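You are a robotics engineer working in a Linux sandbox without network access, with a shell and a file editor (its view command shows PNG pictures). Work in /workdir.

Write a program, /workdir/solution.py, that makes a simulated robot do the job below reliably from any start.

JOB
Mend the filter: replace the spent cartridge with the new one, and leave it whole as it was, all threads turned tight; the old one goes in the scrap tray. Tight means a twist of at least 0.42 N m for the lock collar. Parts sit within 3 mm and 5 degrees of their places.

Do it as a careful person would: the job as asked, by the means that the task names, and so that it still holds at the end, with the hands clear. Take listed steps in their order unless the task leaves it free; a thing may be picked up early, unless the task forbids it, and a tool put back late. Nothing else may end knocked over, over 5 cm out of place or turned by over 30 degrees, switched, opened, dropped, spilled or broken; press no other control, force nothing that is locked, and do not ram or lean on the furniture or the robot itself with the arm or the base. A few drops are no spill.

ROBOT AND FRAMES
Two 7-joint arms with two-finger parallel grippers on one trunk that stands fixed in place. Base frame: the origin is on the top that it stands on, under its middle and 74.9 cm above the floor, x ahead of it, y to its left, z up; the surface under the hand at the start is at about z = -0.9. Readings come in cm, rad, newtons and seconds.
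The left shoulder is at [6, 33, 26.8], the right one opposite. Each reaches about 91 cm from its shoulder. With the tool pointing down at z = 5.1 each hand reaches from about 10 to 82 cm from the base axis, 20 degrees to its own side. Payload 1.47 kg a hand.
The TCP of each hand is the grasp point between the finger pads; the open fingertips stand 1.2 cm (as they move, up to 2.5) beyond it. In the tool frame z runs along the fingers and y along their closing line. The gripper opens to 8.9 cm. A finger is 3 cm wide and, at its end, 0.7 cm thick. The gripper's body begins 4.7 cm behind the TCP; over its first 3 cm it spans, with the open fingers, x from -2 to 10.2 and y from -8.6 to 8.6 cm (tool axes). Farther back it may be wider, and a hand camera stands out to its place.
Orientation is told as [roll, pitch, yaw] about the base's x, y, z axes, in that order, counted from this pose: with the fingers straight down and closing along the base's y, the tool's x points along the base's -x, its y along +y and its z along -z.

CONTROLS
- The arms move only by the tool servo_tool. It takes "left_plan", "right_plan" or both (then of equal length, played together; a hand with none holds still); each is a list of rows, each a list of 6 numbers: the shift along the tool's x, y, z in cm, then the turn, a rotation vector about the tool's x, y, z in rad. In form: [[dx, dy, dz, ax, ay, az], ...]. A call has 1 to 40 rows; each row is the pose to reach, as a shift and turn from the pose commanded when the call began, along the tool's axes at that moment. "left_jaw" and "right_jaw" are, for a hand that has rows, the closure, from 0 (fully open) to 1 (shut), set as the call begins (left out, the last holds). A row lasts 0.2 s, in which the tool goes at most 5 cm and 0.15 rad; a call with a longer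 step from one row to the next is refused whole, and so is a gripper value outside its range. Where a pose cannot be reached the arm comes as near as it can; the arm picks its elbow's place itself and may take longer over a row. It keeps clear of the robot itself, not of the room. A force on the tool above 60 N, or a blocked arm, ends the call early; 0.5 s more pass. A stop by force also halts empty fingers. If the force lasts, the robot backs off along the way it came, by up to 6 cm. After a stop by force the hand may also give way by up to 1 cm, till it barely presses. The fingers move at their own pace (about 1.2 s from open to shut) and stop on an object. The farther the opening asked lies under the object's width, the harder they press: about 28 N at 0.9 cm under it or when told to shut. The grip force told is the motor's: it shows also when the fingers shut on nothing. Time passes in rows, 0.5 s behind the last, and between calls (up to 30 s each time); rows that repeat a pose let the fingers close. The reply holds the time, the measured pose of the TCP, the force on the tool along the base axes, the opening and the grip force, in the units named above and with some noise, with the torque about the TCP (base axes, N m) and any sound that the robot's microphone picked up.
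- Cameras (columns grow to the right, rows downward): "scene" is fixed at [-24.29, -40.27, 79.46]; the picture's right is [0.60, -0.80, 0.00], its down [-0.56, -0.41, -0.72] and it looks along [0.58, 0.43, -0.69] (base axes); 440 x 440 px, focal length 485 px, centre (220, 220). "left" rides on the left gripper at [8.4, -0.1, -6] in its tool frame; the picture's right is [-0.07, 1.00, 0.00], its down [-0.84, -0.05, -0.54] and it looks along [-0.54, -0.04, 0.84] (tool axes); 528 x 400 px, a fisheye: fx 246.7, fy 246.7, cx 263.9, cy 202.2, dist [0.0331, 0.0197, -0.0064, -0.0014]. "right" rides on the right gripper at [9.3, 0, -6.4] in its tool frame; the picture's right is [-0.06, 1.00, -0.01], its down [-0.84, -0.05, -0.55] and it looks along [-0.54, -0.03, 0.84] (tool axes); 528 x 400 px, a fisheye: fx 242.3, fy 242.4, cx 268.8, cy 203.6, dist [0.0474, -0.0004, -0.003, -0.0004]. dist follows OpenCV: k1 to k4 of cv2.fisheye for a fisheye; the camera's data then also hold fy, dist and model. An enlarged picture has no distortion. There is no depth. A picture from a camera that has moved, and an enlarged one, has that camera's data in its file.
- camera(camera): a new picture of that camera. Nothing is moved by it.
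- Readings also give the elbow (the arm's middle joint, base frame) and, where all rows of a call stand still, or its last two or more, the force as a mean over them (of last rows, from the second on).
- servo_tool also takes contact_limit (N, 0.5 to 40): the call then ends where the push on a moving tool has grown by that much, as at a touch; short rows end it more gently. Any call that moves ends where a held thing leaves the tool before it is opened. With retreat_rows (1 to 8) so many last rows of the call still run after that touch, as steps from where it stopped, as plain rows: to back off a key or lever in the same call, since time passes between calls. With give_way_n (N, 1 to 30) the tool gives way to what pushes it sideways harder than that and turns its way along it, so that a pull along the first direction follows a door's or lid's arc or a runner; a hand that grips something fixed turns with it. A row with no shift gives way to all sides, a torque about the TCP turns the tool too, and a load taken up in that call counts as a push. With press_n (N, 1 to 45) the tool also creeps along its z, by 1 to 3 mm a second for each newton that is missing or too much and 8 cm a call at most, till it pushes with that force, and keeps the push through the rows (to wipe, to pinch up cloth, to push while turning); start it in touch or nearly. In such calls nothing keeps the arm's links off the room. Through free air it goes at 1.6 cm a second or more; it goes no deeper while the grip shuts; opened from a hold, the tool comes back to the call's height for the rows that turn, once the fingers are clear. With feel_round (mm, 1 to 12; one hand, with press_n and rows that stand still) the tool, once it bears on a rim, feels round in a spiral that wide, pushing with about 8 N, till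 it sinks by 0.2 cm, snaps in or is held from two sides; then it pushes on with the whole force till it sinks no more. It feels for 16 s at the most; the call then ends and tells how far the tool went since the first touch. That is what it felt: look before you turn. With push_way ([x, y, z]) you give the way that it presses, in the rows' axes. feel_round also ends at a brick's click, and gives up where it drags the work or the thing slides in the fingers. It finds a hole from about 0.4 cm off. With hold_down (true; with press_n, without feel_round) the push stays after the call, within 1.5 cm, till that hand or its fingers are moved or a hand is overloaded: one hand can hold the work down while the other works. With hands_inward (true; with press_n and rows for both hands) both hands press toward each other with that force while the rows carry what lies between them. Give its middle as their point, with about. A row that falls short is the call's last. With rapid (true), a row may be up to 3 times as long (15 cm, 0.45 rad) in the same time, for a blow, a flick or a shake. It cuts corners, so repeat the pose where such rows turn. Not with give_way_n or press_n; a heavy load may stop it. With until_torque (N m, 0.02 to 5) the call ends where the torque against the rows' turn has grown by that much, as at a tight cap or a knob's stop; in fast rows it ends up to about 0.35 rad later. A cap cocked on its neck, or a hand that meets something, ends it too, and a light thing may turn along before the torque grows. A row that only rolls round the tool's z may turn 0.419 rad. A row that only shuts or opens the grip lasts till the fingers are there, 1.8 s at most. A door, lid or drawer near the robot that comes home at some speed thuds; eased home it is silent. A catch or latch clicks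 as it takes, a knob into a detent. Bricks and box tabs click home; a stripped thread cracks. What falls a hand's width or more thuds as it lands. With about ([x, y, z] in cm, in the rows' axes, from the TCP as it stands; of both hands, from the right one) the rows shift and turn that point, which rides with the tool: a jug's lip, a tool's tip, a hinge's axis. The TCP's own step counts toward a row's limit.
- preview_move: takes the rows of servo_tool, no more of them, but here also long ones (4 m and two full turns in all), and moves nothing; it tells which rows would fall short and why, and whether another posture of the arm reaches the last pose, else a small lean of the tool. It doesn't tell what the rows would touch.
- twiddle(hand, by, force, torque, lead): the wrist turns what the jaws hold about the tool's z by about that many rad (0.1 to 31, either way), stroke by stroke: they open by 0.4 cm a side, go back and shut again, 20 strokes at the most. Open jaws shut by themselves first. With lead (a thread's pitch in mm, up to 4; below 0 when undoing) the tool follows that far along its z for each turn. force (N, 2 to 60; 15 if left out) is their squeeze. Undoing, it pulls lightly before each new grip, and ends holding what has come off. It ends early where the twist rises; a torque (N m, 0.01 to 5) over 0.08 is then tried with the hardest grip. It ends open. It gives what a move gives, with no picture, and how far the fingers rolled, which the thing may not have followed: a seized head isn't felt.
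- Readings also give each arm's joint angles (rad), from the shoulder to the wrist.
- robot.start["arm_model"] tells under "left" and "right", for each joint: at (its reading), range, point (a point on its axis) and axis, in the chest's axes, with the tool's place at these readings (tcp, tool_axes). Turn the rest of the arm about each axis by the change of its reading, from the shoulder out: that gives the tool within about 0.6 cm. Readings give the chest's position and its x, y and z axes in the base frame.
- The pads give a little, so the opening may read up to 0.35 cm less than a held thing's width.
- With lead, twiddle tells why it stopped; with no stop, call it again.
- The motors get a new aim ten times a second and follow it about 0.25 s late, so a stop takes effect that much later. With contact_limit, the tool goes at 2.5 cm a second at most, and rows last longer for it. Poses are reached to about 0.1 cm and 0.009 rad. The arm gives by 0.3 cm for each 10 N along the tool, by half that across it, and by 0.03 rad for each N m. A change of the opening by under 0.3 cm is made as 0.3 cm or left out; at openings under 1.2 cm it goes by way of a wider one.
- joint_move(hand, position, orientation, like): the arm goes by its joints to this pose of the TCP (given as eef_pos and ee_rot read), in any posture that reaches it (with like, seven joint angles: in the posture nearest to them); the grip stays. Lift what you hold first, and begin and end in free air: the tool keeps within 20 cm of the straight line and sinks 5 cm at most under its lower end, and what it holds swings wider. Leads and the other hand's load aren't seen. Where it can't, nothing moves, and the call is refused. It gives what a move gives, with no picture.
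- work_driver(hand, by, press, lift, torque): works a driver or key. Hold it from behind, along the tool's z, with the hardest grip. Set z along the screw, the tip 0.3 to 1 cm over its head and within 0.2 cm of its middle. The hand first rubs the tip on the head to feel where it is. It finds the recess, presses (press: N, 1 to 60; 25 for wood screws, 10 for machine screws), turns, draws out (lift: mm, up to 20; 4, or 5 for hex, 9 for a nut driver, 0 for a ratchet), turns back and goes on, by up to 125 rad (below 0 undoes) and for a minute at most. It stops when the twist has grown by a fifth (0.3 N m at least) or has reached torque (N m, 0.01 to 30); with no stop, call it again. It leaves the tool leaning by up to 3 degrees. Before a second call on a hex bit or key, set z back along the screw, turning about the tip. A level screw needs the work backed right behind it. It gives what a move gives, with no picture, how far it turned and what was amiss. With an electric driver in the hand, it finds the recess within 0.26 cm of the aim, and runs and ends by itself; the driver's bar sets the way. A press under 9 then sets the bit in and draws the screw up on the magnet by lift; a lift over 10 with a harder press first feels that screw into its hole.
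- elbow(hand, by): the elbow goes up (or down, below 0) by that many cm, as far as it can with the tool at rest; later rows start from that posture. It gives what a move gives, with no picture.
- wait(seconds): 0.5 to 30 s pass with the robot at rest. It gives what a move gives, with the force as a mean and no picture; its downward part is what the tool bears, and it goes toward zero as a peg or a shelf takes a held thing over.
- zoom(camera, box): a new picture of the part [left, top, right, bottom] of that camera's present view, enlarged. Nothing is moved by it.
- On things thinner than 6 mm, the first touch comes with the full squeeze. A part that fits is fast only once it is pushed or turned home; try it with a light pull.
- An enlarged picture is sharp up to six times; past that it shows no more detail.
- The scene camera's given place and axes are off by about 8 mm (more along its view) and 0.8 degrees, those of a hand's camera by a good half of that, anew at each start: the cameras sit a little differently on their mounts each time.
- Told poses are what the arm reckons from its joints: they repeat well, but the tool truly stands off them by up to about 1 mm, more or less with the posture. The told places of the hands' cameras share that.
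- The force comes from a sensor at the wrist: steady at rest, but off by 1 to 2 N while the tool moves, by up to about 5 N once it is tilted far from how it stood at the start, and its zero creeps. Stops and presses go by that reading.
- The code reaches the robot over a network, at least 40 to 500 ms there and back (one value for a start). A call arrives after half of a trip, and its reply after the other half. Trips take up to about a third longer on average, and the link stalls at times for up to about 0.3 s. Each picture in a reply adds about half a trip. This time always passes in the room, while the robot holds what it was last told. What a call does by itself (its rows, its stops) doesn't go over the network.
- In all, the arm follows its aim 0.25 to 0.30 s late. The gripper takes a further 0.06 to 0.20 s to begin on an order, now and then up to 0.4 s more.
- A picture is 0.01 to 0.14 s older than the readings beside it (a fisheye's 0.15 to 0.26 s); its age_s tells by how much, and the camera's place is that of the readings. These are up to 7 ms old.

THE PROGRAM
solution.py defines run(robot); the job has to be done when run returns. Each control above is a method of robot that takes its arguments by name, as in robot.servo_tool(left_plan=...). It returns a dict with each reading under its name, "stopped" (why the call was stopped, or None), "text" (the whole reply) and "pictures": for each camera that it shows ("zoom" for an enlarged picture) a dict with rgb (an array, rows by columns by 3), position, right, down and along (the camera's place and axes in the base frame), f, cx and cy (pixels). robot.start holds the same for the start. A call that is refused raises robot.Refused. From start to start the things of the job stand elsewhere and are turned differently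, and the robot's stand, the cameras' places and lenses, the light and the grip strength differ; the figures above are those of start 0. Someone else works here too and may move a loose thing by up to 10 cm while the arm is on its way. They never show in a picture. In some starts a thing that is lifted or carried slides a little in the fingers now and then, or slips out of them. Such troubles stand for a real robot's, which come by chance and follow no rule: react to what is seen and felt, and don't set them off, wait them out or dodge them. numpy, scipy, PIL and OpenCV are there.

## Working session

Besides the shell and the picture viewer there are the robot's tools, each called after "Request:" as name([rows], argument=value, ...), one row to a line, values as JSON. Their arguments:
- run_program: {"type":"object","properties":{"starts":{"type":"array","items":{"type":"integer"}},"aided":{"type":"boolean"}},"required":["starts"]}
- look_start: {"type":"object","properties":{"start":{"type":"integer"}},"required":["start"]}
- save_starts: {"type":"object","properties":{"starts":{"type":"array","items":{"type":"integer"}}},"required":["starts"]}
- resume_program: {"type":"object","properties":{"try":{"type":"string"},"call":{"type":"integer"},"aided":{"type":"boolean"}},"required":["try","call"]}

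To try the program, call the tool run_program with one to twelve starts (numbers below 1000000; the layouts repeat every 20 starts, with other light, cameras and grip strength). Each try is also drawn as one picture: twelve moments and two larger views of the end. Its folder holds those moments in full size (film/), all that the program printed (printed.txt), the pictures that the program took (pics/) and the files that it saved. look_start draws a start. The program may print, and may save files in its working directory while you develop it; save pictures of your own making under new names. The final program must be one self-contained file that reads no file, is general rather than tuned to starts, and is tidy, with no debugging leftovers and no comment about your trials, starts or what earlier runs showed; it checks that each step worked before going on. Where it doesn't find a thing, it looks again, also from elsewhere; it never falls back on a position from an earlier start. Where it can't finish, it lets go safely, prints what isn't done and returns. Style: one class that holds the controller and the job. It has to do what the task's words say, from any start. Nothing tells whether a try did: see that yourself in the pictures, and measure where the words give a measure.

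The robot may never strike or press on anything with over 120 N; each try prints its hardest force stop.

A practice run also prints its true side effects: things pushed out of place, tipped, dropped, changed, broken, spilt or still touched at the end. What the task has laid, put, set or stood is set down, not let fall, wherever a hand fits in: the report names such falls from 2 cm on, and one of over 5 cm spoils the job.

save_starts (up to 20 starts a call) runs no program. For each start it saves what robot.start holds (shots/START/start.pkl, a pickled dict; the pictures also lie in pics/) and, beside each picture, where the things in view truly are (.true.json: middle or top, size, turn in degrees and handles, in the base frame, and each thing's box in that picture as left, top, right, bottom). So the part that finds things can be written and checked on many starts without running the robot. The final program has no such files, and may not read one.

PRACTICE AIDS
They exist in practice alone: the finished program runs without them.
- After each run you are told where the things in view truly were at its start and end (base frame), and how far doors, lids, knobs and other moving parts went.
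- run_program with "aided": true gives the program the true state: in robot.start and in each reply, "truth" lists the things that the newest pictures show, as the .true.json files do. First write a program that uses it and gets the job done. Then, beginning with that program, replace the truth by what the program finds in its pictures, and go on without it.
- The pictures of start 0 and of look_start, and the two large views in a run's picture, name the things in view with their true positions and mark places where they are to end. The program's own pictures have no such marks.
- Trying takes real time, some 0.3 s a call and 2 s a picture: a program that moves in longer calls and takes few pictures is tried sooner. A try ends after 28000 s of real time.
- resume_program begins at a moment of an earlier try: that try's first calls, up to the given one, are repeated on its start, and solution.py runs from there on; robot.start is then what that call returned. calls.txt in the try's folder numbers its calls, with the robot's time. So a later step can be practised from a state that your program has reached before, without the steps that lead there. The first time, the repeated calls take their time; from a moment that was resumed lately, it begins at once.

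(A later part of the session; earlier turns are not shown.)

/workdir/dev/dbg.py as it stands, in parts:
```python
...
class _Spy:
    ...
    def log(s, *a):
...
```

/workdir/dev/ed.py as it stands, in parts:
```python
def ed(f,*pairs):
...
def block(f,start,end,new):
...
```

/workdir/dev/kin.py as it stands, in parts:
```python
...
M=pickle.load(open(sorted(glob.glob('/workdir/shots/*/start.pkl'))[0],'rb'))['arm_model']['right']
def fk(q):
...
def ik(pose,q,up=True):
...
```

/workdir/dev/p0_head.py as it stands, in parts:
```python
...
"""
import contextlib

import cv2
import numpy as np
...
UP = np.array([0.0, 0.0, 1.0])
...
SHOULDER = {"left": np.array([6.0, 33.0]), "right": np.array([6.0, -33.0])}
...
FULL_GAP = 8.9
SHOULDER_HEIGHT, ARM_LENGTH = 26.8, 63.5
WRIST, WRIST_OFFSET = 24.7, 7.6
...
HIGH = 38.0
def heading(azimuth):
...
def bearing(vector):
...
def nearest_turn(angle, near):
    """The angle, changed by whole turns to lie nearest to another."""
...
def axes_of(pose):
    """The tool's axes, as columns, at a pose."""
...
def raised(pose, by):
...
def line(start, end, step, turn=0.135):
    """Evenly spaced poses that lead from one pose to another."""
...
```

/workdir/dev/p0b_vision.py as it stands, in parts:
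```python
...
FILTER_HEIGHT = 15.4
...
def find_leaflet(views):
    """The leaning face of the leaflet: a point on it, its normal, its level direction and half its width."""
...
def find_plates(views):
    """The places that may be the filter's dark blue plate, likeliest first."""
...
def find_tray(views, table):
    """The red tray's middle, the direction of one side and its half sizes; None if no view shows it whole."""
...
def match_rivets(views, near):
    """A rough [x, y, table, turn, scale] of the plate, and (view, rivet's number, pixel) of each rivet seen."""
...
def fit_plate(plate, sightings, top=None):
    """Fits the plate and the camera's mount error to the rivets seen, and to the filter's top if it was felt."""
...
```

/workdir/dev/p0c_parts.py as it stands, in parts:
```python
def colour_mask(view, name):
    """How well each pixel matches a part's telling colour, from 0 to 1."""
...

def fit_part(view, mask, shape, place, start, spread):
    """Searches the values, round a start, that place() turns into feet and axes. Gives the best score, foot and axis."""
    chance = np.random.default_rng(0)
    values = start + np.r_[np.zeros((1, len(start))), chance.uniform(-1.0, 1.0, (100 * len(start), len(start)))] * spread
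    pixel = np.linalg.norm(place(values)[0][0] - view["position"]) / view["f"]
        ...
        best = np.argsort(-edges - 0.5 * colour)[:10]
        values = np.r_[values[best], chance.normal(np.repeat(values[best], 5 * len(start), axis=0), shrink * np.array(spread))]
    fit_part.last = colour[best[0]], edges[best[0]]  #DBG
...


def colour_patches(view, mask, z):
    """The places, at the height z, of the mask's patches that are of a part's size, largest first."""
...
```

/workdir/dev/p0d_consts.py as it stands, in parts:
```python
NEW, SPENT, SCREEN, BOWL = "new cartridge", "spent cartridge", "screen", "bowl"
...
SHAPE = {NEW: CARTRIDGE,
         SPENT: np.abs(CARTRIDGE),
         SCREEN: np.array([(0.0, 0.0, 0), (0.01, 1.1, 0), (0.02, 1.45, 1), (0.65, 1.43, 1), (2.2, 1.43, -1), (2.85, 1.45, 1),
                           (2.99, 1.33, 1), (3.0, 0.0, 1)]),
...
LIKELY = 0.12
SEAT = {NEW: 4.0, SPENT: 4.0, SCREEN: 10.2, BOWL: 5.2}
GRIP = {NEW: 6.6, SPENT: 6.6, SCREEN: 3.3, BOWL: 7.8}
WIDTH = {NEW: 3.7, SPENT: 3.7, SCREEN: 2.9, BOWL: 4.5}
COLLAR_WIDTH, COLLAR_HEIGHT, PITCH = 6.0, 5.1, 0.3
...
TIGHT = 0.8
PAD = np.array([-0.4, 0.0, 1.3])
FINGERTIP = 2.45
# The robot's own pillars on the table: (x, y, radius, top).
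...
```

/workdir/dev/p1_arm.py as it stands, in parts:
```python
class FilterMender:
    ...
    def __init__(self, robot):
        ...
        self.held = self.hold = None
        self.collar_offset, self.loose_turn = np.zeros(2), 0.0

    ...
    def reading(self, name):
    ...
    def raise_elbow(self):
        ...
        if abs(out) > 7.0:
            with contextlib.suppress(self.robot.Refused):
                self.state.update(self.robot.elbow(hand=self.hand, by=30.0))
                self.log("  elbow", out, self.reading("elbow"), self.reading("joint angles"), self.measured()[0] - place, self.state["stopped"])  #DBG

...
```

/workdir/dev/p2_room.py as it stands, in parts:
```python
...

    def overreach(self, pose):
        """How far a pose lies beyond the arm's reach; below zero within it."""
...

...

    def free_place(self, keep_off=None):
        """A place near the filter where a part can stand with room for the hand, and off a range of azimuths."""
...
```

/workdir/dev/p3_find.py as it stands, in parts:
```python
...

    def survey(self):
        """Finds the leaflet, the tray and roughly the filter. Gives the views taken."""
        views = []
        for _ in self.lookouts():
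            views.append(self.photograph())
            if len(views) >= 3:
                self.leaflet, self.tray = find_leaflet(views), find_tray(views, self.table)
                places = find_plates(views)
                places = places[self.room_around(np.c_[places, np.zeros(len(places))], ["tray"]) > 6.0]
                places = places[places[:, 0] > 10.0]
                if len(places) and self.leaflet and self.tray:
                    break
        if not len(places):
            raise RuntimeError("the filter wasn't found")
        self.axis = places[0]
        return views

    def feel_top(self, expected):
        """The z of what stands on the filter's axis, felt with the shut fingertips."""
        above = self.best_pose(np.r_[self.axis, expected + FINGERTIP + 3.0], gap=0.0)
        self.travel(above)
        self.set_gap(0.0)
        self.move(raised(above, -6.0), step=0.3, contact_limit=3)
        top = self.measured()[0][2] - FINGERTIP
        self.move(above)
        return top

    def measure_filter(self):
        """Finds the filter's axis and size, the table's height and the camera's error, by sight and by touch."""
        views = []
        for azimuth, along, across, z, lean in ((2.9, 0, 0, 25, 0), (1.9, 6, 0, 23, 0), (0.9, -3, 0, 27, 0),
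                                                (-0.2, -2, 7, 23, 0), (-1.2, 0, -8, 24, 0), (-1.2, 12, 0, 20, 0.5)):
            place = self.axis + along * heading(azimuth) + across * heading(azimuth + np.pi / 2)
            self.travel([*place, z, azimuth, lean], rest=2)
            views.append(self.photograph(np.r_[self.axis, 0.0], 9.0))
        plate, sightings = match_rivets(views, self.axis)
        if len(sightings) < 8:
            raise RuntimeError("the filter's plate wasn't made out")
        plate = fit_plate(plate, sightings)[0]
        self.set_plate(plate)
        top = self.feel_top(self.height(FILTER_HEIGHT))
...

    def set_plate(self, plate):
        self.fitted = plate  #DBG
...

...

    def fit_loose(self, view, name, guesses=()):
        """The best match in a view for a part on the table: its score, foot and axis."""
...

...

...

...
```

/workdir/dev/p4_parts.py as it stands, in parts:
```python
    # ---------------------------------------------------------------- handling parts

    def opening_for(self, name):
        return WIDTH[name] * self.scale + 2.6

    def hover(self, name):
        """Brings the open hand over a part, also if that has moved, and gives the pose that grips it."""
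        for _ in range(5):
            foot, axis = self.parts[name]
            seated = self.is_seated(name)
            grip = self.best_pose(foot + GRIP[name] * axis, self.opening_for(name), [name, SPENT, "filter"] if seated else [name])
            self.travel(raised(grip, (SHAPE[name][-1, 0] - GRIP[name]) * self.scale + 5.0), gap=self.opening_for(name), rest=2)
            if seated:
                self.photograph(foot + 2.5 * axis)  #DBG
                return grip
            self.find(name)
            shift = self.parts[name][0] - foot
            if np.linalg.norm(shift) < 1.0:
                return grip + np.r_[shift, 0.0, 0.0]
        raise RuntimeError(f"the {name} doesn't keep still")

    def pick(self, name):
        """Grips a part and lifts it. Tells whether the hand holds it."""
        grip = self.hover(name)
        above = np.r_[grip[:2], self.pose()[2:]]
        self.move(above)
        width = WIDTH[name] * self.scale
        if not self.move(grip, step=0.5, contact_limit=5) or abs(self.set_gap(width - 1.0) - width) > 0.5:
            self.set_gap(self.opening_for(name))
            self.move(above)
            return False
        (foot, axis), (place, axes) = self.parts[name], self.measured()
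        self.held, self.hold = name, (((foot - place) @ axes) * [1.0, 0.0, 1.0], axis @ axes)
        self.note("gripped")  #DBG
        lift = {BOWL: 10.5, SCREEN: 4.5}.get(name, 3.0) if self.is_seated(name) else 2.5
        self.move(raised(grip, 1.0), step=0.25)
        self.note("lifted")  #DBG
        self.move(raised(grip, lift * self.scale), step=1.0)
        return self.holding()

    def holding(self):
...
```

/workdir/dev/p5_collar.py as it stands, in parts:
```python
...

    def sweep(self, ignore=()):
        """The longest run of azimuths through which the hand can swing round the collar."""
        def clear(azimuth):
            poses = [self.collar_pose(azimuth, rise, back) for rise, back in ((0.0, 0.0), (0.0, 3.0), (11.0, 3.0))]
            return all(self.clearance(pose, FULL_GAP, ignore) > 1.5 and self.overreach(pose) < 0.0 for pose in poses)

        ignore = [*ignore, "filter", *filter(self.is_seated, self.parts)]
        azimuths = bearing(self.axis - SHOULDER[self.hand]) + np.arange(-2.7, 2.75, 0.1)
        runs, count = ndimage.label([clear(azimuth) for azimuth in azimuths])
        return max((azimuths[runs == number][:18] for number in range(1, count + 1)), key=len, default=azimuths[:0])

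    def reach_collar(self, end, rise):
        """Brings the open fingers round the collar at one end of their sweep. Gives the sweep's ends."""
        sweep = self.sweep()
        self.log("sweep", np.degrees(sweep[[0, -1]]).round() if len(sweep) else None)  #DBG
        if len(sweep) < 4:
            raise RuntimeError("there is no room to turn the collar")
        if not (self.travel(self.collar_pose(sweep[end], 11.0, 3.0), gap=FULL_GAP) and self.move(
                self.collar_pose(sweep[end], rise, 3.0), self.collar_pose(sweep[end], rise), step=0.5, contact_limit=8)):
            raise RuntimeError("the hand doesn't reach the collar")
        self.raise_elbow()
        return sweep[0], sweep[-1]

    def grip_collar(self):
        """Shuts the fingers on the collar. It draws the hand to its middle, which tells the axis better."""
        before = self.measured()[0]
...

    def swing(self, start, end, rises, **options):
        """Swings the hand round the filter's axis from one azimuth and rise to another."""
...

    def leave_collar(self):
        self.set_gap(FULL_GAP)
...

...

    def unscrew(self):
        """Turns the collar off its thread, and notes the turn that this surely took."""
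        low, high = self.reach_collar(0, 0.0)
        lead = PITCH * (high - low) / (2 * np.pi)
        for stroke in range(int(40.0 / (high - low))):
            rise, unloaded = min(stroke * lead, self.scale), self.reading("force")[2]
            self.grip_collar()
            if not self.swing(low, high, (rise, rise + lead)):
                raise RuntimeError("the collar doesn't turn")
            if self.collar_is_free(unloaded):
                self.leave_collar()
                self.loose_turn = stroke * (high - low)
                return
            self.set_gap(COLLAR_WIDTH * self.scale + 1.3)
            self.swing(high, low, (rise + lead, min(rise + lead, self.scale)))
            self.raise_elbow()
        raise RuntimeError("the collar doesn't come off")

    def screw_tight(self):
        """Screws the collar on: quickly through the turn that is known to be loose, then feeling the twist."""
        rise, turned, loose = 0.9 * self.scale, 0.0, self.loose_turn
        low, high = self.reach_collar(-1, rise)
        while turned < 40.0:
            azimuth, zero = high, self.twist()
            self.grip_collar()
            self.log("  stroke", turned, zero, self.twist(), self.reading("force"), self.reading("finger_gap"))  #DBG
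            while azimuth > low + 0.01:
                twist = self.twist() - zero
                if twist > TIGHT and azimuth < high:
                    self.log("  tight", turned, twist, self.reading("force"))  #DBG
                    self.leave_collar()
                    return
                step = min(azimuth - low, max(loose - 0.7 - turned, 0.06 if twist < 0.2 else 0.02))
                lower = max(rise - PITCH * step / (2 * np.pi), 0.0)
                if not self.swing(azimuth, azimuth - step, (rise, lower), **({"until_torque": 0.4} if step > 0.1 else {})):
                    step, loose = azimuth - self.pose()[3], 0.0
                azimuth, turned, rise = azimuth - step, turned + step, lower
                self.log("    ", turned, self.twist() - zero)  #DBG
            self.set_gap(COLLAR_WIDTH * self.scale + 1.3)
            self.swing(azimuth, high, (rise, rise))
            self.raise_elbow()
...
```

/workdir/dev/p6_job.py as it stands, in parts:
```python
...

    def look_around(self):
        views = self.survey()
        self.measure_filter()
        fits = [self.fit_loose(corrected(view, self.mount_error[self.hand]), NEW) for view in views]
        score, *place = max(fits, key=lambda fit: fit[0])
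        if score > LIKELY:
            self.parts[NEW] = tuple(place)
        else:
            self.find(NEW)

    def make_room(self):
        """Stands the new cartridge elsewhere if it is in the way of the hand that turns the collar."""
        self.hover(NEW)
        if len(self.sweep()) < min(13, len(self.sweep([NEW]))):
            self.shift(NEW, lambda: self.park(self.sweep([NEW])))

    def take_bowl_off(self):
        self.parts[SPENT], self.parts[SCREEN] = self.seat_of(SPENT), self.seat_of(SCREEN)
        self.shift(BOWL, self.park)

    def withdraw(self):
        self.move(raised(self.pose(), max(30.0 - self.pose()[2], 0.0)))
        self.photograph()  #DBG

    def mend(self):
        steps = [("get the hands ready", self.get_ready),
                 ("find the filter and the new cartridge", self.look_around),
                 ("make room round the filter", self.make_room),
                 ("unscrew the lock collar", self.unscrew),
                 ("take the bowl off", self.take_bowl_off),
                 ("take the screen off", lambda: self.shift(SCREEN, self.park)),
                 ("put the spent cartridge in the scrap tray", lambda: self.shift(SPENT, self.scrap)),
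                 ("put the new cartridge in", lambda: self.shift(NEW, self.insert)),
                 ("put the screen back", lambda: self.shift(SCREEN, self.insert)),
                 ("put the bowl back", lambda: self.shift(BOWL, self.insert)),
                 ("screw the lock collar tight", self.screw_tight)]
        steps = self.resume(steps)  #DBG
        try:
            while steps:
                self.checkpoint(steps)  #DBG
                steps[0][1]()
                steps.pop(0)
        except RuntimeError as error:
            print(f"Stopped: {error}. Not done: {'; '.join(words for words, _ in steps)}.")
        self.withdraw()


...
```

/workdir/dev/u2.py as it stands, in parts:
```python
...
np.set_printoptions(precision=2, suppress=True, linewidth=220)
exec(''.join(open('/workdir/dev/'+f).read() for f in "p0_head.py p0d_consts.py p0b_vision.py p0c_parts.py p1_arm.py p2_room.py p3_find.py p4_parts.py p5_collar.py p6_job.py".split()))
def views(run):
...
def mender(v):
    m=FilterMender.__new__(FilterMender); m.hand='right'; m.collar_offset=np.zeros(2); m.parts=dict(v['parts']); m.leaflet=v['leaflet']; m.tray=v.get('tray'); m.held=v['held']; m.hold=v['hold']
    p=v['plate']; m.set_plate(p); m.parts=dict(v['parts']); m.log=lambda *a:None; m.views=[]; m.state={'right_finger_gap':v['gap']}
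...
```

```bash
cd /workdir && cat > dev/t7.py <<'E'
exec(open('/workdir/dev/kin.py').read()); exec(open('/workdir/dev/u2.py').read())
print(np.array(M['range']).T)
for ax in ((22.85,-4.04),(26.87,-9.62),(20,-12),(24,0)):
    m=mender(dict(parts={},leaflet=None,tray=None,held=None,hold=None,plate=np.r_[ax,-0.5,0,1],gap=8.9))
    b=bearing(m.axis-SHOULDER['right']); q=np.array([1.124,-0.536,-0.667,2.246,-0.33,1.346,0.5])
    print(ax,np.degrees(b))
    for d in (-1.0,-1.5,-1.9,-2.2,-2.4,-2.5,-2.6,-2.7):
        out=[]
        for rise,back in ((0,0),(11,3)):
            p=m.collar_pose(b+d,rise,back); q=ik(p,q); P=fk(q)[2]
            w=p[:3]-WRIST*axes_of(p)[:,2]-[6,-33,26.8]
            out+=[q,'d',round(np.linalg.norm(w),1),round(np.linalg.norm(w[:2]),1),'ov',round(m.overreach(p)+ARM_LENGTH,1)]
        print(d,*out)
E
python3 dev/t7.py | cut -c1-220
```

```text
[[-3.05 -2.02 -3.05 -0.05 -3.05 -1.66 -3.05]
 [ 3.05  2.06  3.05  3.16  3.05  3.11  3.05]]
(22.85, -4.04) 59.80757081325192
-1.0 [ 0.71  0.41 -0.    2.16  0.49  1.32  0.35] d 47.2 47.0 ov 40.9 [ 0.68  0.2  -0.02  2.02  0.44  1.64  0.47] d 49.4 48.8 ov 44.3
-1.5 [ 0.62  0.25 -0.03  2.42  0.8   1.12  0.45] d 40.2 39.9 ov 33.1 [ 0.58 -0.03 -0.08  2.33  0.66  1.44  0.67] d 42.0 41.2 ov 35.9
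-1.9 [ 0.61  0.1  -0.04  2.65  1.12  0.95  0.49] d 33.2 32.9 ov 25.7 [ 0.48 -0.29 -0.04  2.61  0.84  1.24  0.84] d 34.5 33.5 ov 27.6
-2.2 [ 0.58 -0.02  0.04  2.8   1.44  0.82  0.49] d 27.5 27.1 ov 20.0 [ 0.44 -0.52  0.01  2.82  0.99  1.09  1.01] d 28.3 27.2 ov 21.0
-2.4 [ 0.59 -0.09  0.1   2.88  1.71  0.73  0.47] d 23.8 23.2 ov 16.7 [ 0.49 -0.71  0.04  2.96  1.09  0.95  1.17] d 24.2 22.8 ov 16.7
-2.5 [ 0.64 -0.12  0.1   2.92  1.86  0.69  0.46] d 21.9 21.4 ov 15.3 [ 0.54 -0.81  0.04  3.03  1.12  0.86  1.29] d 22.2 20.7 ov 14.7
-2.6 [ 0.7  -0.15  0.1   2.94  2.03  0.64  0.43] d 20.2 19.6 ov 14.2 [ 0.63 -0.92  0.05  3.09  1.14  0.75  1.43] d 20.3 18.7 ov 12.7
-2.7 [ 0.75 -0.17  0.11  2.96  2.21  0.59  0.4 ] d 18.6 18.0 ov 13.4 [ 0.73 -1.02  0.07  3.16  1.14  0.62  1.6 ] d 18.6 16.7 ov 11.0
(26.87, -9.62) 48.24651896091054
-1.0 [ 0.5   0.36 -0.01  2.24  0.48  1.3   0.33] d 45.2 44.9 ov 38.9 [ 0.47  0.14 -0.03  2.1   0.43  1.63  0.45] d 47.4 46.8 ov 42.5
-1.5 [ 0.42  0.2  -0.05  2.49  0.79  1.12  0.42] d 38.4 38.0 ov 31.3 [ 0.38 -0.09 -0.1   2.39  0.63  1.44  0.65] d 40.2 39.3 ov 34.2
-1.9 [ 0.41  0.05 -0.07  2.71  1.1   0.96  0.46] d 31.5 31.1 ov 23.9 [ 0.21 -0.35 -0.02  2.66  0.81  1.28  0.82] d 32.8 31.8 ov 26.2
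-2.2 [ 0.32 -0.07  0.06  2.86  1.41  0.83  0.47] d 25.8 25.4 ov 18.3 [ 0.17 -0.6   0.02  2.87  0.95  1.15  1.  ] d 26.8 25.5 ov 19.6
-2.4 [ 0.34 -0.15  0.11  2.95  1.68  0.75  0.47] d 22.0 21.5 ov 14.9 [ 0.21 -0.82  0.04  3.01  1.03  1.03  1.19] d 22.7 21.2 ov 15.3
-2.5 [ 0.4  -0.19  0.1   2.99  1.83  0.71  0.46] d 20.2 19.6 ov 13.4 [ 0.26 -0.95  0.04  3.09  1.05  0.96  1.32] d 20.7 19.1 ov 13.2
-2.6 [ 0.49 -0.22  0.07  3.01  2.    0.65  0.44] d 18.4 17.8 ov 12.3 [ 0.33 -1.09  0.06  3.16  1.05  0.87  1.48] d 18.8 17.0 ov 11.2
-2.7 [ 0.58 -0.24  0.05  3.03  2.18  0.59  0.4 ] d 16.8 16.1 ov 11.6 [ 0.41 -1.24  0.09  3.24  1.03  0.79  1.69] d 17.0 15.0 ov 9.4
(20, -12) 56.309932474020215
-1.0 [ 0.63  0.22 -0.05  2.45  0.46  1.25  0.27] d 39.6 39.3 ov 33.4 [ 0.6  -0.03 -0.08  2.3   0.39  1.62  0.4 ] d 42.0 41.2 ov 37.4
-1.5 [ 0.55  0.07 -0.13  2.67  0.74  1.11  0.35] d 33.3 32.9 ov 26.4 [ 0.37 -0.26 -0.05  2.55  0.57  1.49  0.6 ] d 35.3 34.4 ov 29.9
-1.9 [ 0.39 -0.09 -0.04  2.87  1.01  0.98  0.41] d 26.9 26.4 ov 19.5 [ 0.16 -0.53  0.01  2.79  0.73  1.41  0.76] d 28.6 27.4 ov 22.6
-2.2 [ 0.28 -0.24  0.08  3.03  1.28  0.9   0.45] d 21.5 20.9 ov 13.9 [ 0.05 -0.84  0.03  2.98  0.83  1.38  0.95] d 23.0 21.5 ov 16.6
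-2.4 [ 0.39 -0.36  0.04  3.14  1.5   0.81  0.5 ] d 17.8 17.1 ov 10.3 [-0.01 -1.13  0.05  3.12  0.88  1.4   1.16] d 19.1 17.3 ov 12.5
-2.5 [ 0.47 -0.43  0.02  3.19  1.63  0.74  0.53] d 15.9 15.1 ov 8.7 [-0.04 -1.34  0.06  3.19  0.9   1.45  1.29] d 17.2 15.2 ov 10.6
-2.6 [ 0.6  -0.5  -0.02  3.24  1.79  0.65  0.55] d 14.1 13.2 ov 7.5 [-0.1  -1.6   0.1   3.27  0.93  1.55  1.46] d 15.3 13.0 ov 8.7
-2.7 [ 0.76 -0.56 -0.08  3.26  1.99  0.53  0.53] d 12.3 11.3 ov 6.7 [-0.2  -1.96  0.16  3.35  0.99  1.76  1.65] d 13.5 10.8 ov 6.9
(24, 0) 61.38954033403479
-1.0 [0.75 0.5  0.01 2.   0.5  1.36 0.4 ] d 51.1 50.8 ov 44.7 [ 0.72  0.32 -0.01  1.86  0.46  1.67  0.51] d 53.2 52.6 ov 47.9
-1.5 [ 0.67  0.33 -0.    2.29  0.81  1.14  0.5 ] d 43.8 43.5 ov 36.6 [ 0.63  0.07 -0.05  2.21  0.69  1.43  0.7 ] d 45.4 44.7 ov 39.1
-1.9 [ 0.66  0.19 -0.    2.53  1.14  0.94  0.53] d 36.6 36.3 ov 29.1 [ 0.61 -0.17 -0.07  2.5   0.88  1.2   0.87] d 37.7 36.8 ov 30.6
-2.2 [0.69 0.08 0.01 2.68 1.47 0.8  0.53] d 30.9 30.5 ov 23.5 [ 0.59 -0.38 -0.01  2.71  1.05  1.    1.01] d 31.4 30.4 ov 24.0
-2.4 [0.71 0.02 0.07 2.76 1.74 0.7  0.5 ] d 27.2 26.7 ov 20.2 [ 0.63 -0.53  0.03  2.84  1.17  0.84  1.14] d 27.3 26.1 ov 19.7
-2.5 [ 0.74 -0.01  0.07  2.79  1.89  0.65  0.47] d 25.4 24.9 ov 18.9 [ 0.69 -0.6   0.04  2.9   1.23  0.74  1.22] d 25.4 24.0 ov 17.8
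-2.6 [ 0.78 -0.03  0.08  2.81  2.06  0.61  0.44] d 23.7 23.2 ov 17.8 [ 0.78 -0.67  0.04  2.96  1.29  0.61  1.32] d 23.5 22.1 ov 15.9
-2.7 [ 0.83 -0.04  0.08  2.82  2.24  0.56  0.39] d 22.2 21.7 ov 17.0 [ 0.89 -0.72  0.04  3.    1.34  0.46  1.42] d 21.8 20.2 ov 14.4
```

```bash
cd /workdir && cat > /tmp/a.py <<'E'
exec(open('/workdir/dev/util.py').read())
for s,V,T,touch in data():
    f=lambda n:(np.array(T[n]['centre'][:2]),round(np.linalg.norm(np.array(T[n]['centre'][:2])-[6,-33])))
    print(s,*f('scrap tray'),*f('new cartridge'),*f('filter bowl'))
E
python3 /tmp/a.py; grep -h " tray None" runs/01[78]*/log.txt | wc -l; for d in runs/01[78]*; do awk '/== 3 /,/== 1 /' $d/log.txt | grep -E "pressed" | sed -E 's/.*pressed \[ *//' | awk '{printf "%s ", $3}'; echo -n "| "; done
```

```text
20 [37.9 16.5] 59 [ 22.2 -19.1] 21 [20.7 -5. ] 32
21 [25.6 22.2] 59 [25.8 -5.4] 34 [24.1  2.9] 40
22 [12.7  6.8] 40 [ 26.8 -25. ] 22 [22.9 -4. ] 34
23 [26.8 11.4] 49 [34.9 -2.4] 42 [ 35.4 -11.5] 36
24 [27.3 19.9] 57 [ 30.1 -12.3] 32 [28.6 -1.1] 39
25 [31.9 15.5] 55 [ 43.8 -22.7] 39 [28.1  0.6] 40
26 [29.  32.7] 70 [19.1 -5.2] 31 [29.4 10. ] 49
27 [26.1 22.4] 59 [28.4 -0.7] 39 [20.7  5.5] 41
28 [23.6 32.7] 68 [39.5 -7.2] 42 [27.3 13.2] 51
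29 [28.9  8.7] 48 [ 33.3 -17.9] 31 [30.8 -8.4] 35
30 [35.1 24.6] 65 [37.8 -8.8] 40 [31.  -3.4] 39
31 [27.2 33.2] 70 [39.1 -3.8] 44 [29.2  8.4] 47
32 [25.2 15.3] 52 [ 42.3 -13.2] 41 [33.7 -2.7] 41
33 [31.6 24.2] 63 [ 30.1 -14.1] 31 [31.4  1.4] 43
34 [23.6  6.7] 43 [ 26.4 -28.7] 21 [32.9 -8.3] 37
35 [19.5 12. ] 47 [ 29.5 -17.9] 28 [26.9 -9.7] 31
36 [37.  23.8] 65 [39.9  3. ] 49 [32.2  1.5] 43
37 [31.8 12.8] 53 [ 17.6 -16.1] 20 [29.1 -3.7] 37
38 [34.9 10.3] 52 [13.5 -3.2] 31 [20.4 -0.3] 36
39 [14.5 13.4] 47 [ 30.3 -11.7] 32 [24.7  0.8] 39
0
0.07 0. | | -0.01 0.03 | | -0.01 -0.01 | -0.01 0.01 | -0.03 -0.01 | 0.06 0.05 | -0.01 -0.01 | -0.01 0.02 | | -0.11 0. | -0.02 0.01 | 0.22 0.09 | 0.08 0.25 | | -0.02 -0. | -0.03 0.08 | 0. 0.01 | -0. 0. | 0.02 0.02 | -0.04 -0.02 | 
```

```bash
cd /workdir && python3 dev/sum.py 01[78] | grep -o -E "^[0-9_a-z]+|pull [0-9]+|sweep \[[^]]*\]|tight [0-9. ]+" | tr '\n' ' ' | sed 's/01[78]_/\n/g' | cut -c1-150
```

```text
start41 pull 23 sweep [-85.24 -45.14] sweep [-85.24 -45.14] tight 15.6 0.87  
start42 pull 0 sweep [-89.   8.] 
start42 pull 0 
start43 pull 11 sweep [-112.28  -20.61] sweep [-112.28    8.04] tight 17.02 0.96  
start44 pull 27 sweep [32. 66.] sweep [32. 66.] tight 16.42 0.93  
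start44 pull 0 sweep [-93.91 -76.73] 
start46 pull 10 sweep [-87.18  38.87] sweep [-87.18  38.87] tight 21.8 0.82  
start47 pull 21 sweep [-79.48 -22.18] sweep [-79.48 -22.18] tight 20.5 0.81  
start48 pull 14 sweep [-83.25  -8.77] sweep [-83.25  -8.77] tight 17.24 0.82  
start49 pull 17 sweep [-103.59  -34.83] sweep [-103.59  -34.83] tight 19.56 0.84  
start50 pull 9 sweep [-98.61  27.44] sweep [-98.61  27.44] tight 18.28 0.92  
start51 pull 20 sweep [-87.67 -30.38] sweep [-87.67 -30.38] tight 19.48 0.85  
start52 pull 11 sweep [-107.  -10.] sweep [-107.  -10.] tight 17.1 0.92  
start53 pull 12 sweep [-72.  25.] sweep [-101.   -4.] tight 19.12 0.82  
start54 pull 12 sweep [-112.  -14.] sweep [-112.  -14.] tight 19.56 0.8  
start55 pull 0 sweep [-95.   2.] 
start56 pull 16 sweep [133. 208.] sweep [-102.   -4.] tight 20.28 1.0  
start57 pull 13 sweep [-103.   -6.] sweep [-103.   -6.] tight 20.78 0.92  
start58 pull 15 sweep [-88.  -3.] sweep [-88.  -3.] tight 21.48 0.81  
start59 pull 14 sweep [-94.   4.] sweep [-94.   4.] tight 22.88 0.87  
start68 pull 11 sweep [-89.   8.] sweep [-89.   8.] tight 17.2 0.86  
start70 pull 14 sweep [ 90. 165.] sweep [-105.   -7.] tight 18.32 0.98  
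```

```bash
cd /workdir && mkdir -p bak && cp dev/p*.py dev/dbg.py bak/ && cat > /tmp/e.py <<'EOF'
exec(open('/workdir/dev/ed.py').read())
ed('p0_head.py','SHOULDER_HEIGHT, ARM_LENGTH = 26.8, 63.5','SHOULDER_HEIGHT, ARM_FOLDED, ARM_STRETCHED = 26.8, 12.5, 63.5')
ed('p0d_consts.py','GRIP = {NEW: 6.6, SPENT: 6.6, SCREEN: 3.3, BOWL: 7.8}\n',
'''# Heights over a part's foot: of its coloured band, and of the point that is gripped.
BAND = {NEW: 3.2, SPENT: 3.2, SCREEN: 1.5, BOWL: 1.2}
GRIP = {NEW: 4.8, SPENT: 4.8, SCREEN: 1.5, BOWL: 6.0}
# How far a part has to be lifted to be clear of its seat.
LIFT = {NEW: 3.5, SPENT: 3.5, SCREEN: 4.5, BOWL: 10.5}
''',
'PAD = np.array([-0.4, 0.0, 1.3])\n',
'''LEAN_BACK, LEAN_AHEAD = -1.07, 0.5
# The points of the tool that go on the axis of the collar, and on that of another part.
PAD, PINCH = np.array([-0.4, 0.0, 1.3]), np.array([0.0, 0.0, 1.8])
''')
block('p2_room.py','    def overreach(self','    def free_place','''    def span(self, pose):
        """The distance from the shoulder to the wrist's joint at a pose."""
        along = axes_of(pose)[:, 2]
        way = pose[:3] - WRIST * along - np.r_[SHOULDER[self.hand], SHOULDER_HEIGHT]
        return np.hypot(way @ along, np.linalg.norm(np.cross(way, along)) - WRIST_OFFSET)

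    def in_reach(self, pose, spare=0.0):
        return ARM_FOLDED + spare < self.span(pose) < ARM_STRETCHED - spare

    def lifted_to(self, pose, level):
        """The pose raised to a level, and drawn toward the shoulder as far as the arm's reach asks."""
        lifted = raised(pose, max(level - pose[2], 0.0))
        excess = self.span(lifted) - ARM_STRETCHED
        lifted[:2] += max(excess, 0.0) * heading(bearing(SHOULDER[self.hand] - pose[:2]))
        return lifted

    def travel(self, goal, **options):
        """Goes to a pose by a level way that keeps clear of everything."""
        self.raise_elbow()
        start, goal = self.pose(), np.asarray(goal, float)
        needed = min(2.5, self.clearance(start), self.clearance(goal)) - 0.1
        for level in np.arange(min(max(start[2], goal[2]), HIGH), HIGH + 1.0):
            corners = [self.lifted_to(pose, level) for pose in (start, goal)]
            if all(self.clearance(pose) >= needed for pose in line(*corners, 1.5)):
                break
        return self.move(*corners, self.lifted_to(goal, goal[2]), step=2.5 if self.held else 4.0, **options)

    def best_pose(self, place, point, gap, ignore=(), leans=(0.0,), attitudes=None):
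        """The pose that puts a point of the tool at a place: within reach, with room, and turned no more than need be.

        The hand takes one of the attitudes (azimuth, lean), or else any azimuth with one of the leans."""
        def merit(pose):
            strain = 0.1 * abs(pose[3] - now) + 10.0 * max(abs(pose[3] - ahead) - 2.1, 0.0) + 3.0 * (pose[4] != 0.0)
            return min(self.clearance(pose, gap, ignore), 3.0) + 10.0 * self.in_reach(pose) - strain

        ahead, now = bearing(place[:2] - SHOULDER[self.hand]), self.pose()[3]
        attitudes = attitudes or [(ahead + turn, lean) for turn in np.arange(-2.1, 2.15, 0.15) for lean in leans]
        poses = [np.r_[place, nearest_turn(azimuth, ahead), lean] for azimuth, lean in attitudes]
        return max((pose - np.r_[axes_of(pose) @ point, 0.0, 0.0] for pose in poses), key=merit)

''')
block('p3_find.py','    def survey(self','    def set_plate','''    def survey(self):
        """Finds the leaflet and the tray. Gives the places where the filter may be, likeliest first."""
        views = []
        for _ in self.lookouts():
            views.append(self.photograph())
            if len(views) >= 3:
                self.leaflet, self.tray = find_leaflet(views), find_tray(views, self.table)
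                places = find_plates(views)
                places = places[(self.room_around(np.c_[places, np.zeros(len(places))], ["tray"]) > 6.0) & (places[:, 0] > 10.0)]
                if len(places) and self.leaflet and self.tray:
                    break
        return places[:3]

    def feel_top(self, expected):
        """The z of what stands on the filter's axis, felt with the shut fingertips."""
        above = self.best_pose(np.r_[self.axis, expected + 3.0], FINGERTIP * UP, 0.0)
        self.travel(above)
        self.set_gap(0.0)
        self.move(raised(above, -6.0), step=0.3, contact_limit=3)
        top = self.measured()[0][2] - FINGERTIP
        self.move(above)
        self.log("  top", top - expected)  #DBG
        return top

    def measure_filter(self, near):
        """Finds the filter's axis and size, the table's height and the camera's error. Tells whether it is there."""
        views = []
        for azimuth, along, across, z, lean in ((2.9, 0, 0, 25, 0), (1.9, 6, 0, 23, 0), (0.9, -3, 0, 27, 0),
                                                (-0.2, -2, 7, 23, 0), (-1.2, 0, -8, 24, 0), (-1.2, 12, 0, 20, 0.5)):
            place = near + along * heading(azimuth) + across * heading(azimuth + np.pi / 2)
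            self.travel([*place, z, azimuth, lean], rest=2)
            views.append(self.photograph(np.r_[near, 0.0], 9.0))
        plate, sightings = match_rivets(views, near)
        if len(sightings) < 8:
            return False
        plate, _, agreeing = fit_plate(plate, sightings)
        if agreeing >= 7:
            self.set_plate(plate)
            plate, self.mount_error[self.hand], agreeing = fit_plate(plate, sightings, self.feel_top(self.height(FILTER_HEIGHT)))
            self.set_plate(plate)
        self.log("plate", plate, self.mount_error[self.hand], agreeing, len(sightings))  #DBG
        return agreeing >= 7

''')
block('p3_find.py','    def fit_loose(self',None,'''    def resting(self, name, slope, values):
        """The feet and axes of a part on the table whose axis has a slope, for each [x, y, azimuth] of its band."""
        axes = self.scale * np.c_[np.cos(slope) * heading(values[:, -1]).T, np.full(len(values), np.sin(slope))]
        lowest = self.scale * (SHAPE[name][:, :2] @ [np.sin(slope), -np.cos(slope)]).min()
        return np.c_[values[:, :2] - BAND[name] * axes[:, :2], np.full(len(values), self.table - lowest)], axes

    def fit_loose(self, view, name, places=()):
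        """The best match in a view for a part on the table, standing or fallen: its score, foot and axis."""
        mask, free = colour_mask(view, name), self.open_table(view, name)
        searches = [(np.pi / 2, place[:2]) for place in places]
        for place in colour_patches(view, mask * free, self.height(2.5)):
            searches += [(slope, place[:2]) for slope in (np.pi / 2, -np.pi / 2) if slope > 0.0 or name == SCREEN]
            searches += [(-0.1 if name == BOWL else 0.0, np.r_[place[:2], quarter * np.pi / 2]) for quarter in range(4)]
        mask = np.minimum(mask, 0.5 + free)
        fits = [fit_part(view, mask, SHAPE[name], functools.partial(self.resting, name, slope), start) for slope, start in searches]
        self.fits = fits  #DBG
        fits = [fit for fit in fits if self.room_around(fit[1][None], [*SHAPE, "tray"])[0] > 0.5]
        last = self.parts[name][1] if name in self.parts else UP
        best = max(fits, key=lambda fit: fit[0] * (1.0 if fit[2] @ last > 0.5 else 0.7), default=(-1.0, None, None))
        self.log("  fit", name, len(self.views) - 1, *best)  #DBG
        return best

    def spot(self, name):
        """Looks for a loose part from where the hand is: where it was last, then all around."""
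        def confirm(foot, axis):
            band = foot + BAND[name] * axis
            score, *place = self.fit_loose(self.photograph(band + axis), name, [band])
            if score > LIKELY:
                self.parts[name] = tuple(place)
            return score > LIKELY

        if name in self.parts and confirm(*self.parts[name]):
            return True
        score, *place = self.fit_loose(self.photograph(), name)
        return score > 0.03 and confirm(*place)

    def spot_tray(self):
        tray = find_tray([self.photograph()], self.table)
        self.log("  tray", tray)  #DBG
        self.tray = tray or self.tray
        return tray is not None

    def search(self, look):
        """Looks from where the hand is, then from each lookout, till the look finds its thing."""
        return look() or any(look() for _ in self.lookouts())

    def find(self, name):
        if not self.search(lambda: self.spot(name)):
            raise RuntimeError(f"the {name} wasn't found")

    def is_seated(self, name):
        return np.linalg.norm(self.parts[name][0][:2] - self.axis) < 1.0
''')
ed('p0_head.py','import contextlib\n','import contextlib\nimport functools\n')
ed('p0c_parts.py','''def fit_part(view, mask, shape, place, start, spread):
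    """Searches the values, round a start, that place() turns into feet and axes. Gives the best score, foot and axis."""
    chance = np.random.default_rng(0)
''','''def fit_part(view, mask, shape, place, start):
    """Searches round an [x, y] or [x, y, azimuth], which place() turns into a foot and axis. Gives the best score and these."""
    chance, spread = np.random.default_rng(0), np.array([2.0, 2.0, 0.9])[:len(start)]
''','shrink * np.array(spread)','shrink * spread')
open('/workdir/dev/p4_parts.py','w').write('''
    # ---------------------------------------------------------------- handling parts

    def opening_for(self, name):
        return WIDTH[name] * self.scale + 2.6

    def grip_for(self, name):
        """The pose that grips a part. On a fallen one the hand leans, so that it can turn it up by a quarter turn."""
        foot, axis = self.parts[name]
        place, ignore = foot + GRIP[name] * axis, [name]
        if self.is_seated(name):
            ignore += ["filter", *filter(self.is_seated, self.parts)]
        if axis[2] < -0.5:
            choice = {"leans": [LEAN_AHEAD]}
        elif axis[2] < 0.5:
            place[2] = max(place[2], self.table + 1.8)
            choice = {"attitudes": [(bearing(axis), LEAN_AHEAD), (bearing(-axis), LEAN_BACK)]}
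        elif name == SPENT and not self.in_reach(np.r_[self.tray["middle"], self.height(7.0), 0.0, 0.0]):
            choice = {"leans": [LEAN_BACK / 2]}
        else:
            choice = {"leans": [0.0, LEAN_BACK / 2]}
        return self.best_pose(place, PINCH, self.opening_for(name), ignore, **choice)

    def approach(self, name):
        """Brings the open hand over a part, also if that has moved. Gives the pose that grips it."""
        over = (SHAPE[name][-1, 0] - GRIP[name]) * self.scale + 3.2
        grip = self.grip_for(name)
        for _ in range(5):
            self.travel(raised(grip, over), gap=self.opening_for(name), rest=2)
            if not self.is_seated(name):
                self.find(name)
            grip = self.grip_for(name)
            if np.linalg.norm(raised(grip, over) - self.pose()) < 1.0:
                self.move(raised(grip, over))
                return grip
        raise RuntimeError(f"the hand doesn't get over the {name}")

    def squeeze(self, name):
        """Shuts the fingers, and tells whether the part is between them."""
        width = WIDTH[name] * self.scale
        return abs(self.set_gap(width - 1.0) - width) < 0.5

    def pick(self, name):
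        """Grips a part and lifts it. Tells whether the hand holds it."""
        grip = self.approach(name)
        above, seated = self.pose(), self.is_seated(name)
        if not (self.move(grip, step=0.5, contact_limit=5) and self.squeeze(name)):
            self.log("! MISSED", name, self.pose() - grip, self.reading("finger_gap"))  #DBG
            self.set_gap(self.opening_for(name))
            self.move(above)
            if seated:
                self.search(lambda: self.spot(name))
            return False
        (foot, axis), (place, axes) = self.parts[name], self.measured()
        self.held, self.hold = name, np.array([foot - place, axis]) @ axes * [1.0, 0.0, 1.0]
        self.note("gripped")  #DBG
        loose, clear = raised(grip, 1.5), raised(grip, LIFT[name] * self.scale if seated else 2.5)
        self.play(line(grip, loose, 0.25) + line(loose, clear, 0.75) + [clear])
        return self.holding()

    def holding(self):
        """Tells whether the part is still between the fingers. One that has slipped out is taken to be below them."""
        name = self.held
        if not self.squeeze(name):
            self.note("LOST")  #DBG
            self.held, self.parts[name] = None, (np.r_[self.pose()[:2], self.table], self.scale * UP)
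            if self.is_seated(name):
                self.parts[name] = self.seat_of(name)
            self.set_gap(self.opening_for(name))
        return self.held is not None

    def setting_pose(self, foot, ignore=()):
        """The pose that stands the held part on a place; or that lays it there, if it is upside down."""
        lean = np.round(np.arctan2(-self.hold[1, 0], -self.hold[1, 2]), 2)
        return self.best_pose(foot, self.hold[0], self.opening_for(self.held), ignore, [lean if abs(lean) < 1.3 else LEAN_BACK])

    def carry(self, pose):
        """Takes the held part along to a pose. Tells whether it got there."""
        self.note("carry")  #DBG
        arrived = self.travel(pose, rest=2)
        self.note("carried")  #DBG
        return self.holding() and arrived

    def lower(self, down):
        """Goes down, gently from just over a pose, till the held part bears on something. Tells whether it is still held."""
        near = raised(down, 1.5)
        self.play(line(self.pose(), near, 0.4) + line(near, raised(down, -3.0), 0.15), contact_limit=3)
        self.note("lowered")  #DBG
        self.log("  left", self.pose()[2] - down[2])  #DBG
        return self.holding()

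    def release(self):
        """Lets go of the held part and lifts the hand off it."""
        name, self.held = self.held, None
        place, axes = self.measured()
        self.parts[name] = place + axes @ self.hold[0], axes @ self.hold[1]
        self.set_gap(self.opening_for(name))
        self.move(raised(self.pose(), (SHAPE[name][-1, 0] - GRIP[name]) * self.scale + 4.0), step=2.0, rest=2)
        self.photograph(self.parts[name][0] + 2.5 * UP)  #DBG

    def set_down(self, down, over):
        if not (self.carry(raised(down, over)) and self.lower(down)):
            return False
        self.release()
        return True

    def park(self, keep_off=None):
        """Stands the held part on a free place of the table."""
        return self.set_down(self.setting_pose(np.r_[self.free_place(keep_off), self.table]), 3.0)

    def scrap(self):
        """Stands the spent cartridge in the tray, and checks by sight that it is in there."""
        def in_tray():
            return self.setting_pose(np.r_[self.tray["middle"], self.table + 0.3], ["tray"])

        if not self.carry(raised(in_tray(), 9.0)):
            return False
        if not self.search(self.spot_tray):
            raise RuntimeError("the scrap tray wasn't found")
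        if not self.in_reach(in_tray(), -0.5):
            self.park()
            return False
        if self.set_down(in_tray(), 4.5) or not self.held:
            self.spot_tray()
            self.spot(SPENT)
        foot, axis = self.parts[SPENT]
        return not self.held and np.linalg.norm((foot + BAND[SPENT] * axis)[:2] - self.tray["middle"]) < self.tray["half"].min()

    def press_home(self, down):
        """Presses the held part down while it finds its way, harder if it sits tight. Gives the height that is left."""
        for options in ({"press_n": 6, "give_way_n": 1}, {"press_n": 25, "give_way_n": 1},
                        {"press_n": 25, "feel_round": 6}, {"press_n": 42, "give_way_n": 1}):
            self.play([self.pose()] * 20, **options)
            left = self.pose()[2] - down[2]
            self.log("  pressed", self.pose() - down, self.reading("force"))  #DBG
            if left < (0.1 if self.held == NEW else 0.4):
                break
        return left

    def insert(self):
        """Puts the held part in its seat, and checks its height by touch. Held amiss, it is parked to be gripped anew."""
        name = self.held
        down = self.setting_pose(self.seat_of(name)[0], ["filter", *filter(self.is_seated, self.parts)])
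        above = raised(down, LIFT[name] * self.scale)
        if abs(down[4]) < 0.1:
            if not (self.carry(above) and self.lower(down)):
                return False
            if self.press_home(down) < 0.7:
                self.note("seated")  #DBG
                self.release()
                self.parts[name] = self.seat_of(name)
                top = self.height(SEAT[name] + SHAPE[name][-1, 0])
                return abs(self.feel_top(top) - top) < 0.2
            self.move(raised(above, 2.0), step=0.5)
        self.park()
        return False

    def shift(self, name, put):
        """Takes a part and puts it away, as often as it needs."""
        if not any((self.held or self.pick(name)) and put() for _ in range(8)):
            raise RuntimeError(f"the {name} couldn't be put in its place")
''')
block('p5_collar.py','    def sweep(self','    def grip_collar','''    def sweep(self, ignore=()):
        """The longest run of azimuths through which the hand can swing round the collar."""
        def clear(azimuth):
            poses = [self.collar_pose(azimuth, rise, back) for rise, back in ((0.0, 0.0), (0.0, 3.0), (11.0, 3.0))]
            return (all(abs(azimuth - other) > 0.25 for other in self.blocked)
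                    and all(self.clearance(pose, FULL_GAP, ignore) > 1.5 and self.in_reach(pose, 3.0) for pose in poses))

        ignore = [*ignore, "filter", *filter(self.is_seated, self.parts)]
        azimuths = bearing(self.axis - SHOULDER[self.hand]) + np.arange(-2.7, 2.75, 0.1)
        runs, count = ndimage.label([clear(azimuth) for azimuth in azimuths])
        return max((azimuths[runs == number][:18] for number in range(1, count + 1)), key=len, default=azimuths[:0])

    def reach_collar(self, end, rise):
        """Brings the open fingers round the collar at one end of their sweep. Gives the sweep's ends."""
        while len(sweep := self.sweep()) >= 4:
            self.log("sweep", np.degrees(sweep[[0, -1]]).round())  #DBG
            above, before, on = (self.collar_pose(sweep[end], *pair) for pair in ((11.0, 3.0), (rise, 3.0), (rise, 0.0)))
            if self.travel(above, gap=FULL_GAP) and self.move(before, on, step=0.5, contact_limit=8):
                self.raise_elbow()
                return sweep[0], sweep[-1]
            self.blocked.append(sweep[end])
            self.move(self.lifted_to(self.pose(), above[2]), step=2.0)
        raise RuntimeError("there is no room to turn the collar")

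''')
block('p5_collar.py','    def swing(self','    def leave_collar','''    def swing(self, end, rises, **options):
        """Swings the hand round the filter's axis to an azimuth, from one rise to another."""
        start = self.pose()[3]
        pairs = np.linspace([start, rises[0]], [end, rises[1]], int(abs(end - start) / 0.13) + 2)
        return self.play([self.collar_pose(*pair) for pair in pairs], **options)

''')
block('p5_collar.py','    def unscrew(self',None,'''    def unscrew(self):
        """Turns the collar off its thread, and notes the turn that this surely took."""
        rise, turned = 0.0, 0.0
        low, high = self.reach_collar(0, rise)
        while turned < 40.0:
            unloaded, higher = self.reading("force")[2], rise + PITCH * (high - low) / (2 * np.pi)
            self.grip_collar()
            if not self.swing(high, (rise, higher)):
                high = self.pose()[3]
                if high < low + 0.25:
                    break
            if self.collar_is_free(unloaded):
                self.leave_collar()
                self.loose_turn = max(self.loose_turn, turned)
                return
            rise, turned = min(higher, self.scale), turned + high - low
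            self.set_gap(COLLAR_WIDTH * self.scale + 1.3)
            self.swing(low, (higher, rise))
            self.raise_elbow()
        raise RuntimeError("the collar doesn't come off")

    def screw_on(self):
        """Screws the collar on: quickly through the turn known to be loose, then feeling the twist. Gives the turn."""
        rise, turned, loose = 0.9 * self.scale, 0.0, self.loose_turn
        low, high = self.reach_collar(-1, rise)
        while turned < 40.0:
            azimuth, zero = high, self.twist()
            self.grip_collar()
            self.log("  stroke", turned, zero, self.twist(), self.reading("force"), self.reading("finger_gap"))  #DBG
            while azimuth > low + 0.01:
                twist = self.twist() - zero
                if twist > TIGHT and azimuth < high:
                    self.log("  tight", turned, twist, self.reading("force"))  #DBG
                    self.leave_collar()
                    return turned
                step = min(azimuth - low, max(loose - 0.7 - turned, 0.06 if twist < 0.2 else 0.02))
                lower = max(rise - PITCH * step / (2 * np.pi), 0.0)
                if not self.swing(azimuth - step, (rise, lower), **({"until_torque": 0.4} if step > 0.1 else {})):
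                    step, loose = max(azimuth - self.pose()[3], 0.01), 0.0
                azimuth, turned, rise = azimuth - step, turned + step, lower
                self.log("    ", turned, self.twist() - zero)  #DBG
            self.set_gap(COLLAR_WIDTH * self.scale + 1.3)
            self.swing(high, (rise, rise))
            self.raise_elbow()
        raise RuntimeError("the collar doesn't come tight")
''')
ed('p1_arm.py','self.collar_offset, self.loose_turn = np.zeros(2), 0.0','self.collar_offset, self.loose_turn, self.blocked = np.zeros(2), 0.0, []')
block('p6_job.py','    def look_around(self','    def mend(self','''    def look_around(self):
        for _ in range(2):
            self.table, self.plate, self.parts, self.mount_error[self.hand] = 0.0, None, {}, np.zeros(6)
            if any(self.measure_filter(place) for place in self.survey()):
                break
        else:
            raise RuntimeError("the filter wasn't found")
        if not self.tray and not self.search(self.spot_tray):
            raise RuntimeError("the scrap tray wasn't found")
        self.find(NEW)

    def make_room(self):
        """Stands the new cartridge elsewhere if it is in the way of the hand that turns the collar."""
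        if len(self.sweep()) < min(13, len(self.sweep([NEW]))):
            self.shift(NEW, lambda: self.park(self.sweep([NEW])))

    def take_bowl_off(self):
        self.parts[SPENT], self.parts[SCREEN] = self.seat_of(SPENT), self.seat_of(SCREEN)
        self.shift(BOWL, self.park)

    def lock(self):
        """Screws the collar tight. If it binds long before the thread's end, it is undone and started again."""
        for _ in range(3):
            if self.screw_on() > 10.0:
                return
            self.unscrew()
        raise RuntimeError("the collar binds on its thread")

    def withdraw(self):
        """Sets down what the hand still holds, opens it and lifts it clear."""
        for _ in range(3):
            if self.held:
                self.park()
        if not self.held:
            self.set_gap(FULL_GAP)
            pose = self.pose()
            pose[:3] -= 3.0 * axes_of(pose)[:, 2]
            self.move(pose, self.lifted_to(pose, 30.0), step=2.0)
        self.photograph()  #DBG

''')
ed('p6_job.py','self.screw_tight)]','self.lock)]','except RuntimeError as error:','except (RuntimeError, self.robot.Refused) as error:',
'        self.withdraw()\n','        with contextlib.suppress(self.robot.Refused):\n            self.withdraw()\n')
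ed('u2.py',"m.collar_offset=np.zeros(2);","m.collar_offset=np.zeros(2); m.blocked=[];")
EOF
python3 /tmp/e.py && dev/build.sh && python3 --version && python3 dev/t6.py | cut -c1-200; cat dev/t5.py
```

```text
1109 ../solution.py
Python 3.13.15
20 [array([-35.,  34.]), array([-69.,  28.]), array([-69.,  28.])] 13 18 18 [20.74 10.14]
21 [array([34., 40.]), array([-92., -17.]), array([-92., -17.])] 2 14 14 [13.7  10.38]
22 [array([-78.,  20.]), array([-78.,  20.]), array([-78.,  20.])] 18 18 18 [28.94 11.08]
23 [array([-107.,  -10.]), array([-107.,  -10.]), array([-107.,  -10.])] 18 18 18 [21.87 -5.42]
24 [array([20., 66.]), array([-100.,  -54.]), array([-100.,  -54.])] 9 9 9 [16.56  7.95]
25 [array([-98., -18.]), array([-98., -18.]), array([-98., -18.])] 15 15 15 [16.07  9.58]
26 [array([-93.,   4.]), array([-93.,   4.]), array([-93.,   4.])] 18 18 18 [15.94 14.53]
27 [None, array([-85.,  12.]), array([-85.,  12.])] 0 18 18 [ 28.05 -21.47]
28 [array([-89.,   8.]), array([-89.,   8.]), array([-89.,   8.])] 18 18 18 [16.79  2.82]
29 [array([137., 182.]), array([-93.,   5.]), array([-93.,   5.])] 9 18 18 [15.84 -8.28]
30 [array([ 90., 165.]), array([-105.,   -7.]), array([-105.,   -7.])] 14 18 18 [17.5  -9.29]
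31 [array([-25.,  15.]), array([-94.,   4.]), array([-94.,   4.])] 8 18 18 [15.61 14.41]
32 [array([ 8., 71.]), array([-107.,  -10.]), array([-107.,  -10.])] 12 18 18 [18.61 -5.67]
33 [array([-72.,  25.]), array([-101.,   -4.]), array([-101.,   -4.])] 18 18 18 [17.96 -4.49]
34 [array([-101.,   -3.]), array([-101.,   -3.]), array([-101.,   -3.])] 18 18 18 [41.87  3.7 ]
35 [array([37., 71.]), array([-84.,  14.]), array([-84.,  14.])] 7 18 18 [ 40.34 -33.72]
36 [array([133., 208.]), array([-102.,   -4.]), array([-102.,   -4.])] 14 18 18 [18.58 -4.47]
37 [array([-97.,   0.]), array([-97.,   0.]), array([-97.,   0.])] 18 18 18 [15.54  6.86]
38 [array([-31.,  -8.]), array([-77.,  -8.]), array([-77.,  -8.])] 5 13 13 [17.39 14.73]
39 [array([-7., 38.]), array([-88.,  10.]), array([-88.,  10.])] 9 18 18 [32.04 14.31]
exec(open('/workdir/dev/u2.py').read())
import time
TN = {NEW: "new cartridge", SPENT: "spent cartridge", SCREEN: "sediment screen", BOWL: "filter bowl"}
for run in sys.argv[1:]:
    V=views(run)
    for i,v in enumerate(V):
        if v['held'] or v['plate'] is None: continue
        w=load(v); m=mender(v)
        for name in (NEW,SCREEN,BOWL):
            t=v['T'].get(TN[name]); 
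            there=t is not None and abs(t['foot_top_z'][0]-m.table)<0.3
            t0=time.time(); q,f,a=m.fit_loose(w,name)
            near=there and np.all(np.abs(project(w,t['centre'])[0]-264)<150)
            if near or q>0.05: print(run,i,v.get('model','')[:4],name,round(q,2),(np.r_[f[:2]-t['centre'][:2],0]@v['tool'][1])[:2] if there and f is not None else ('FALSE',f),round(time.time()-t0,1),np.array(fit_part.last))
```

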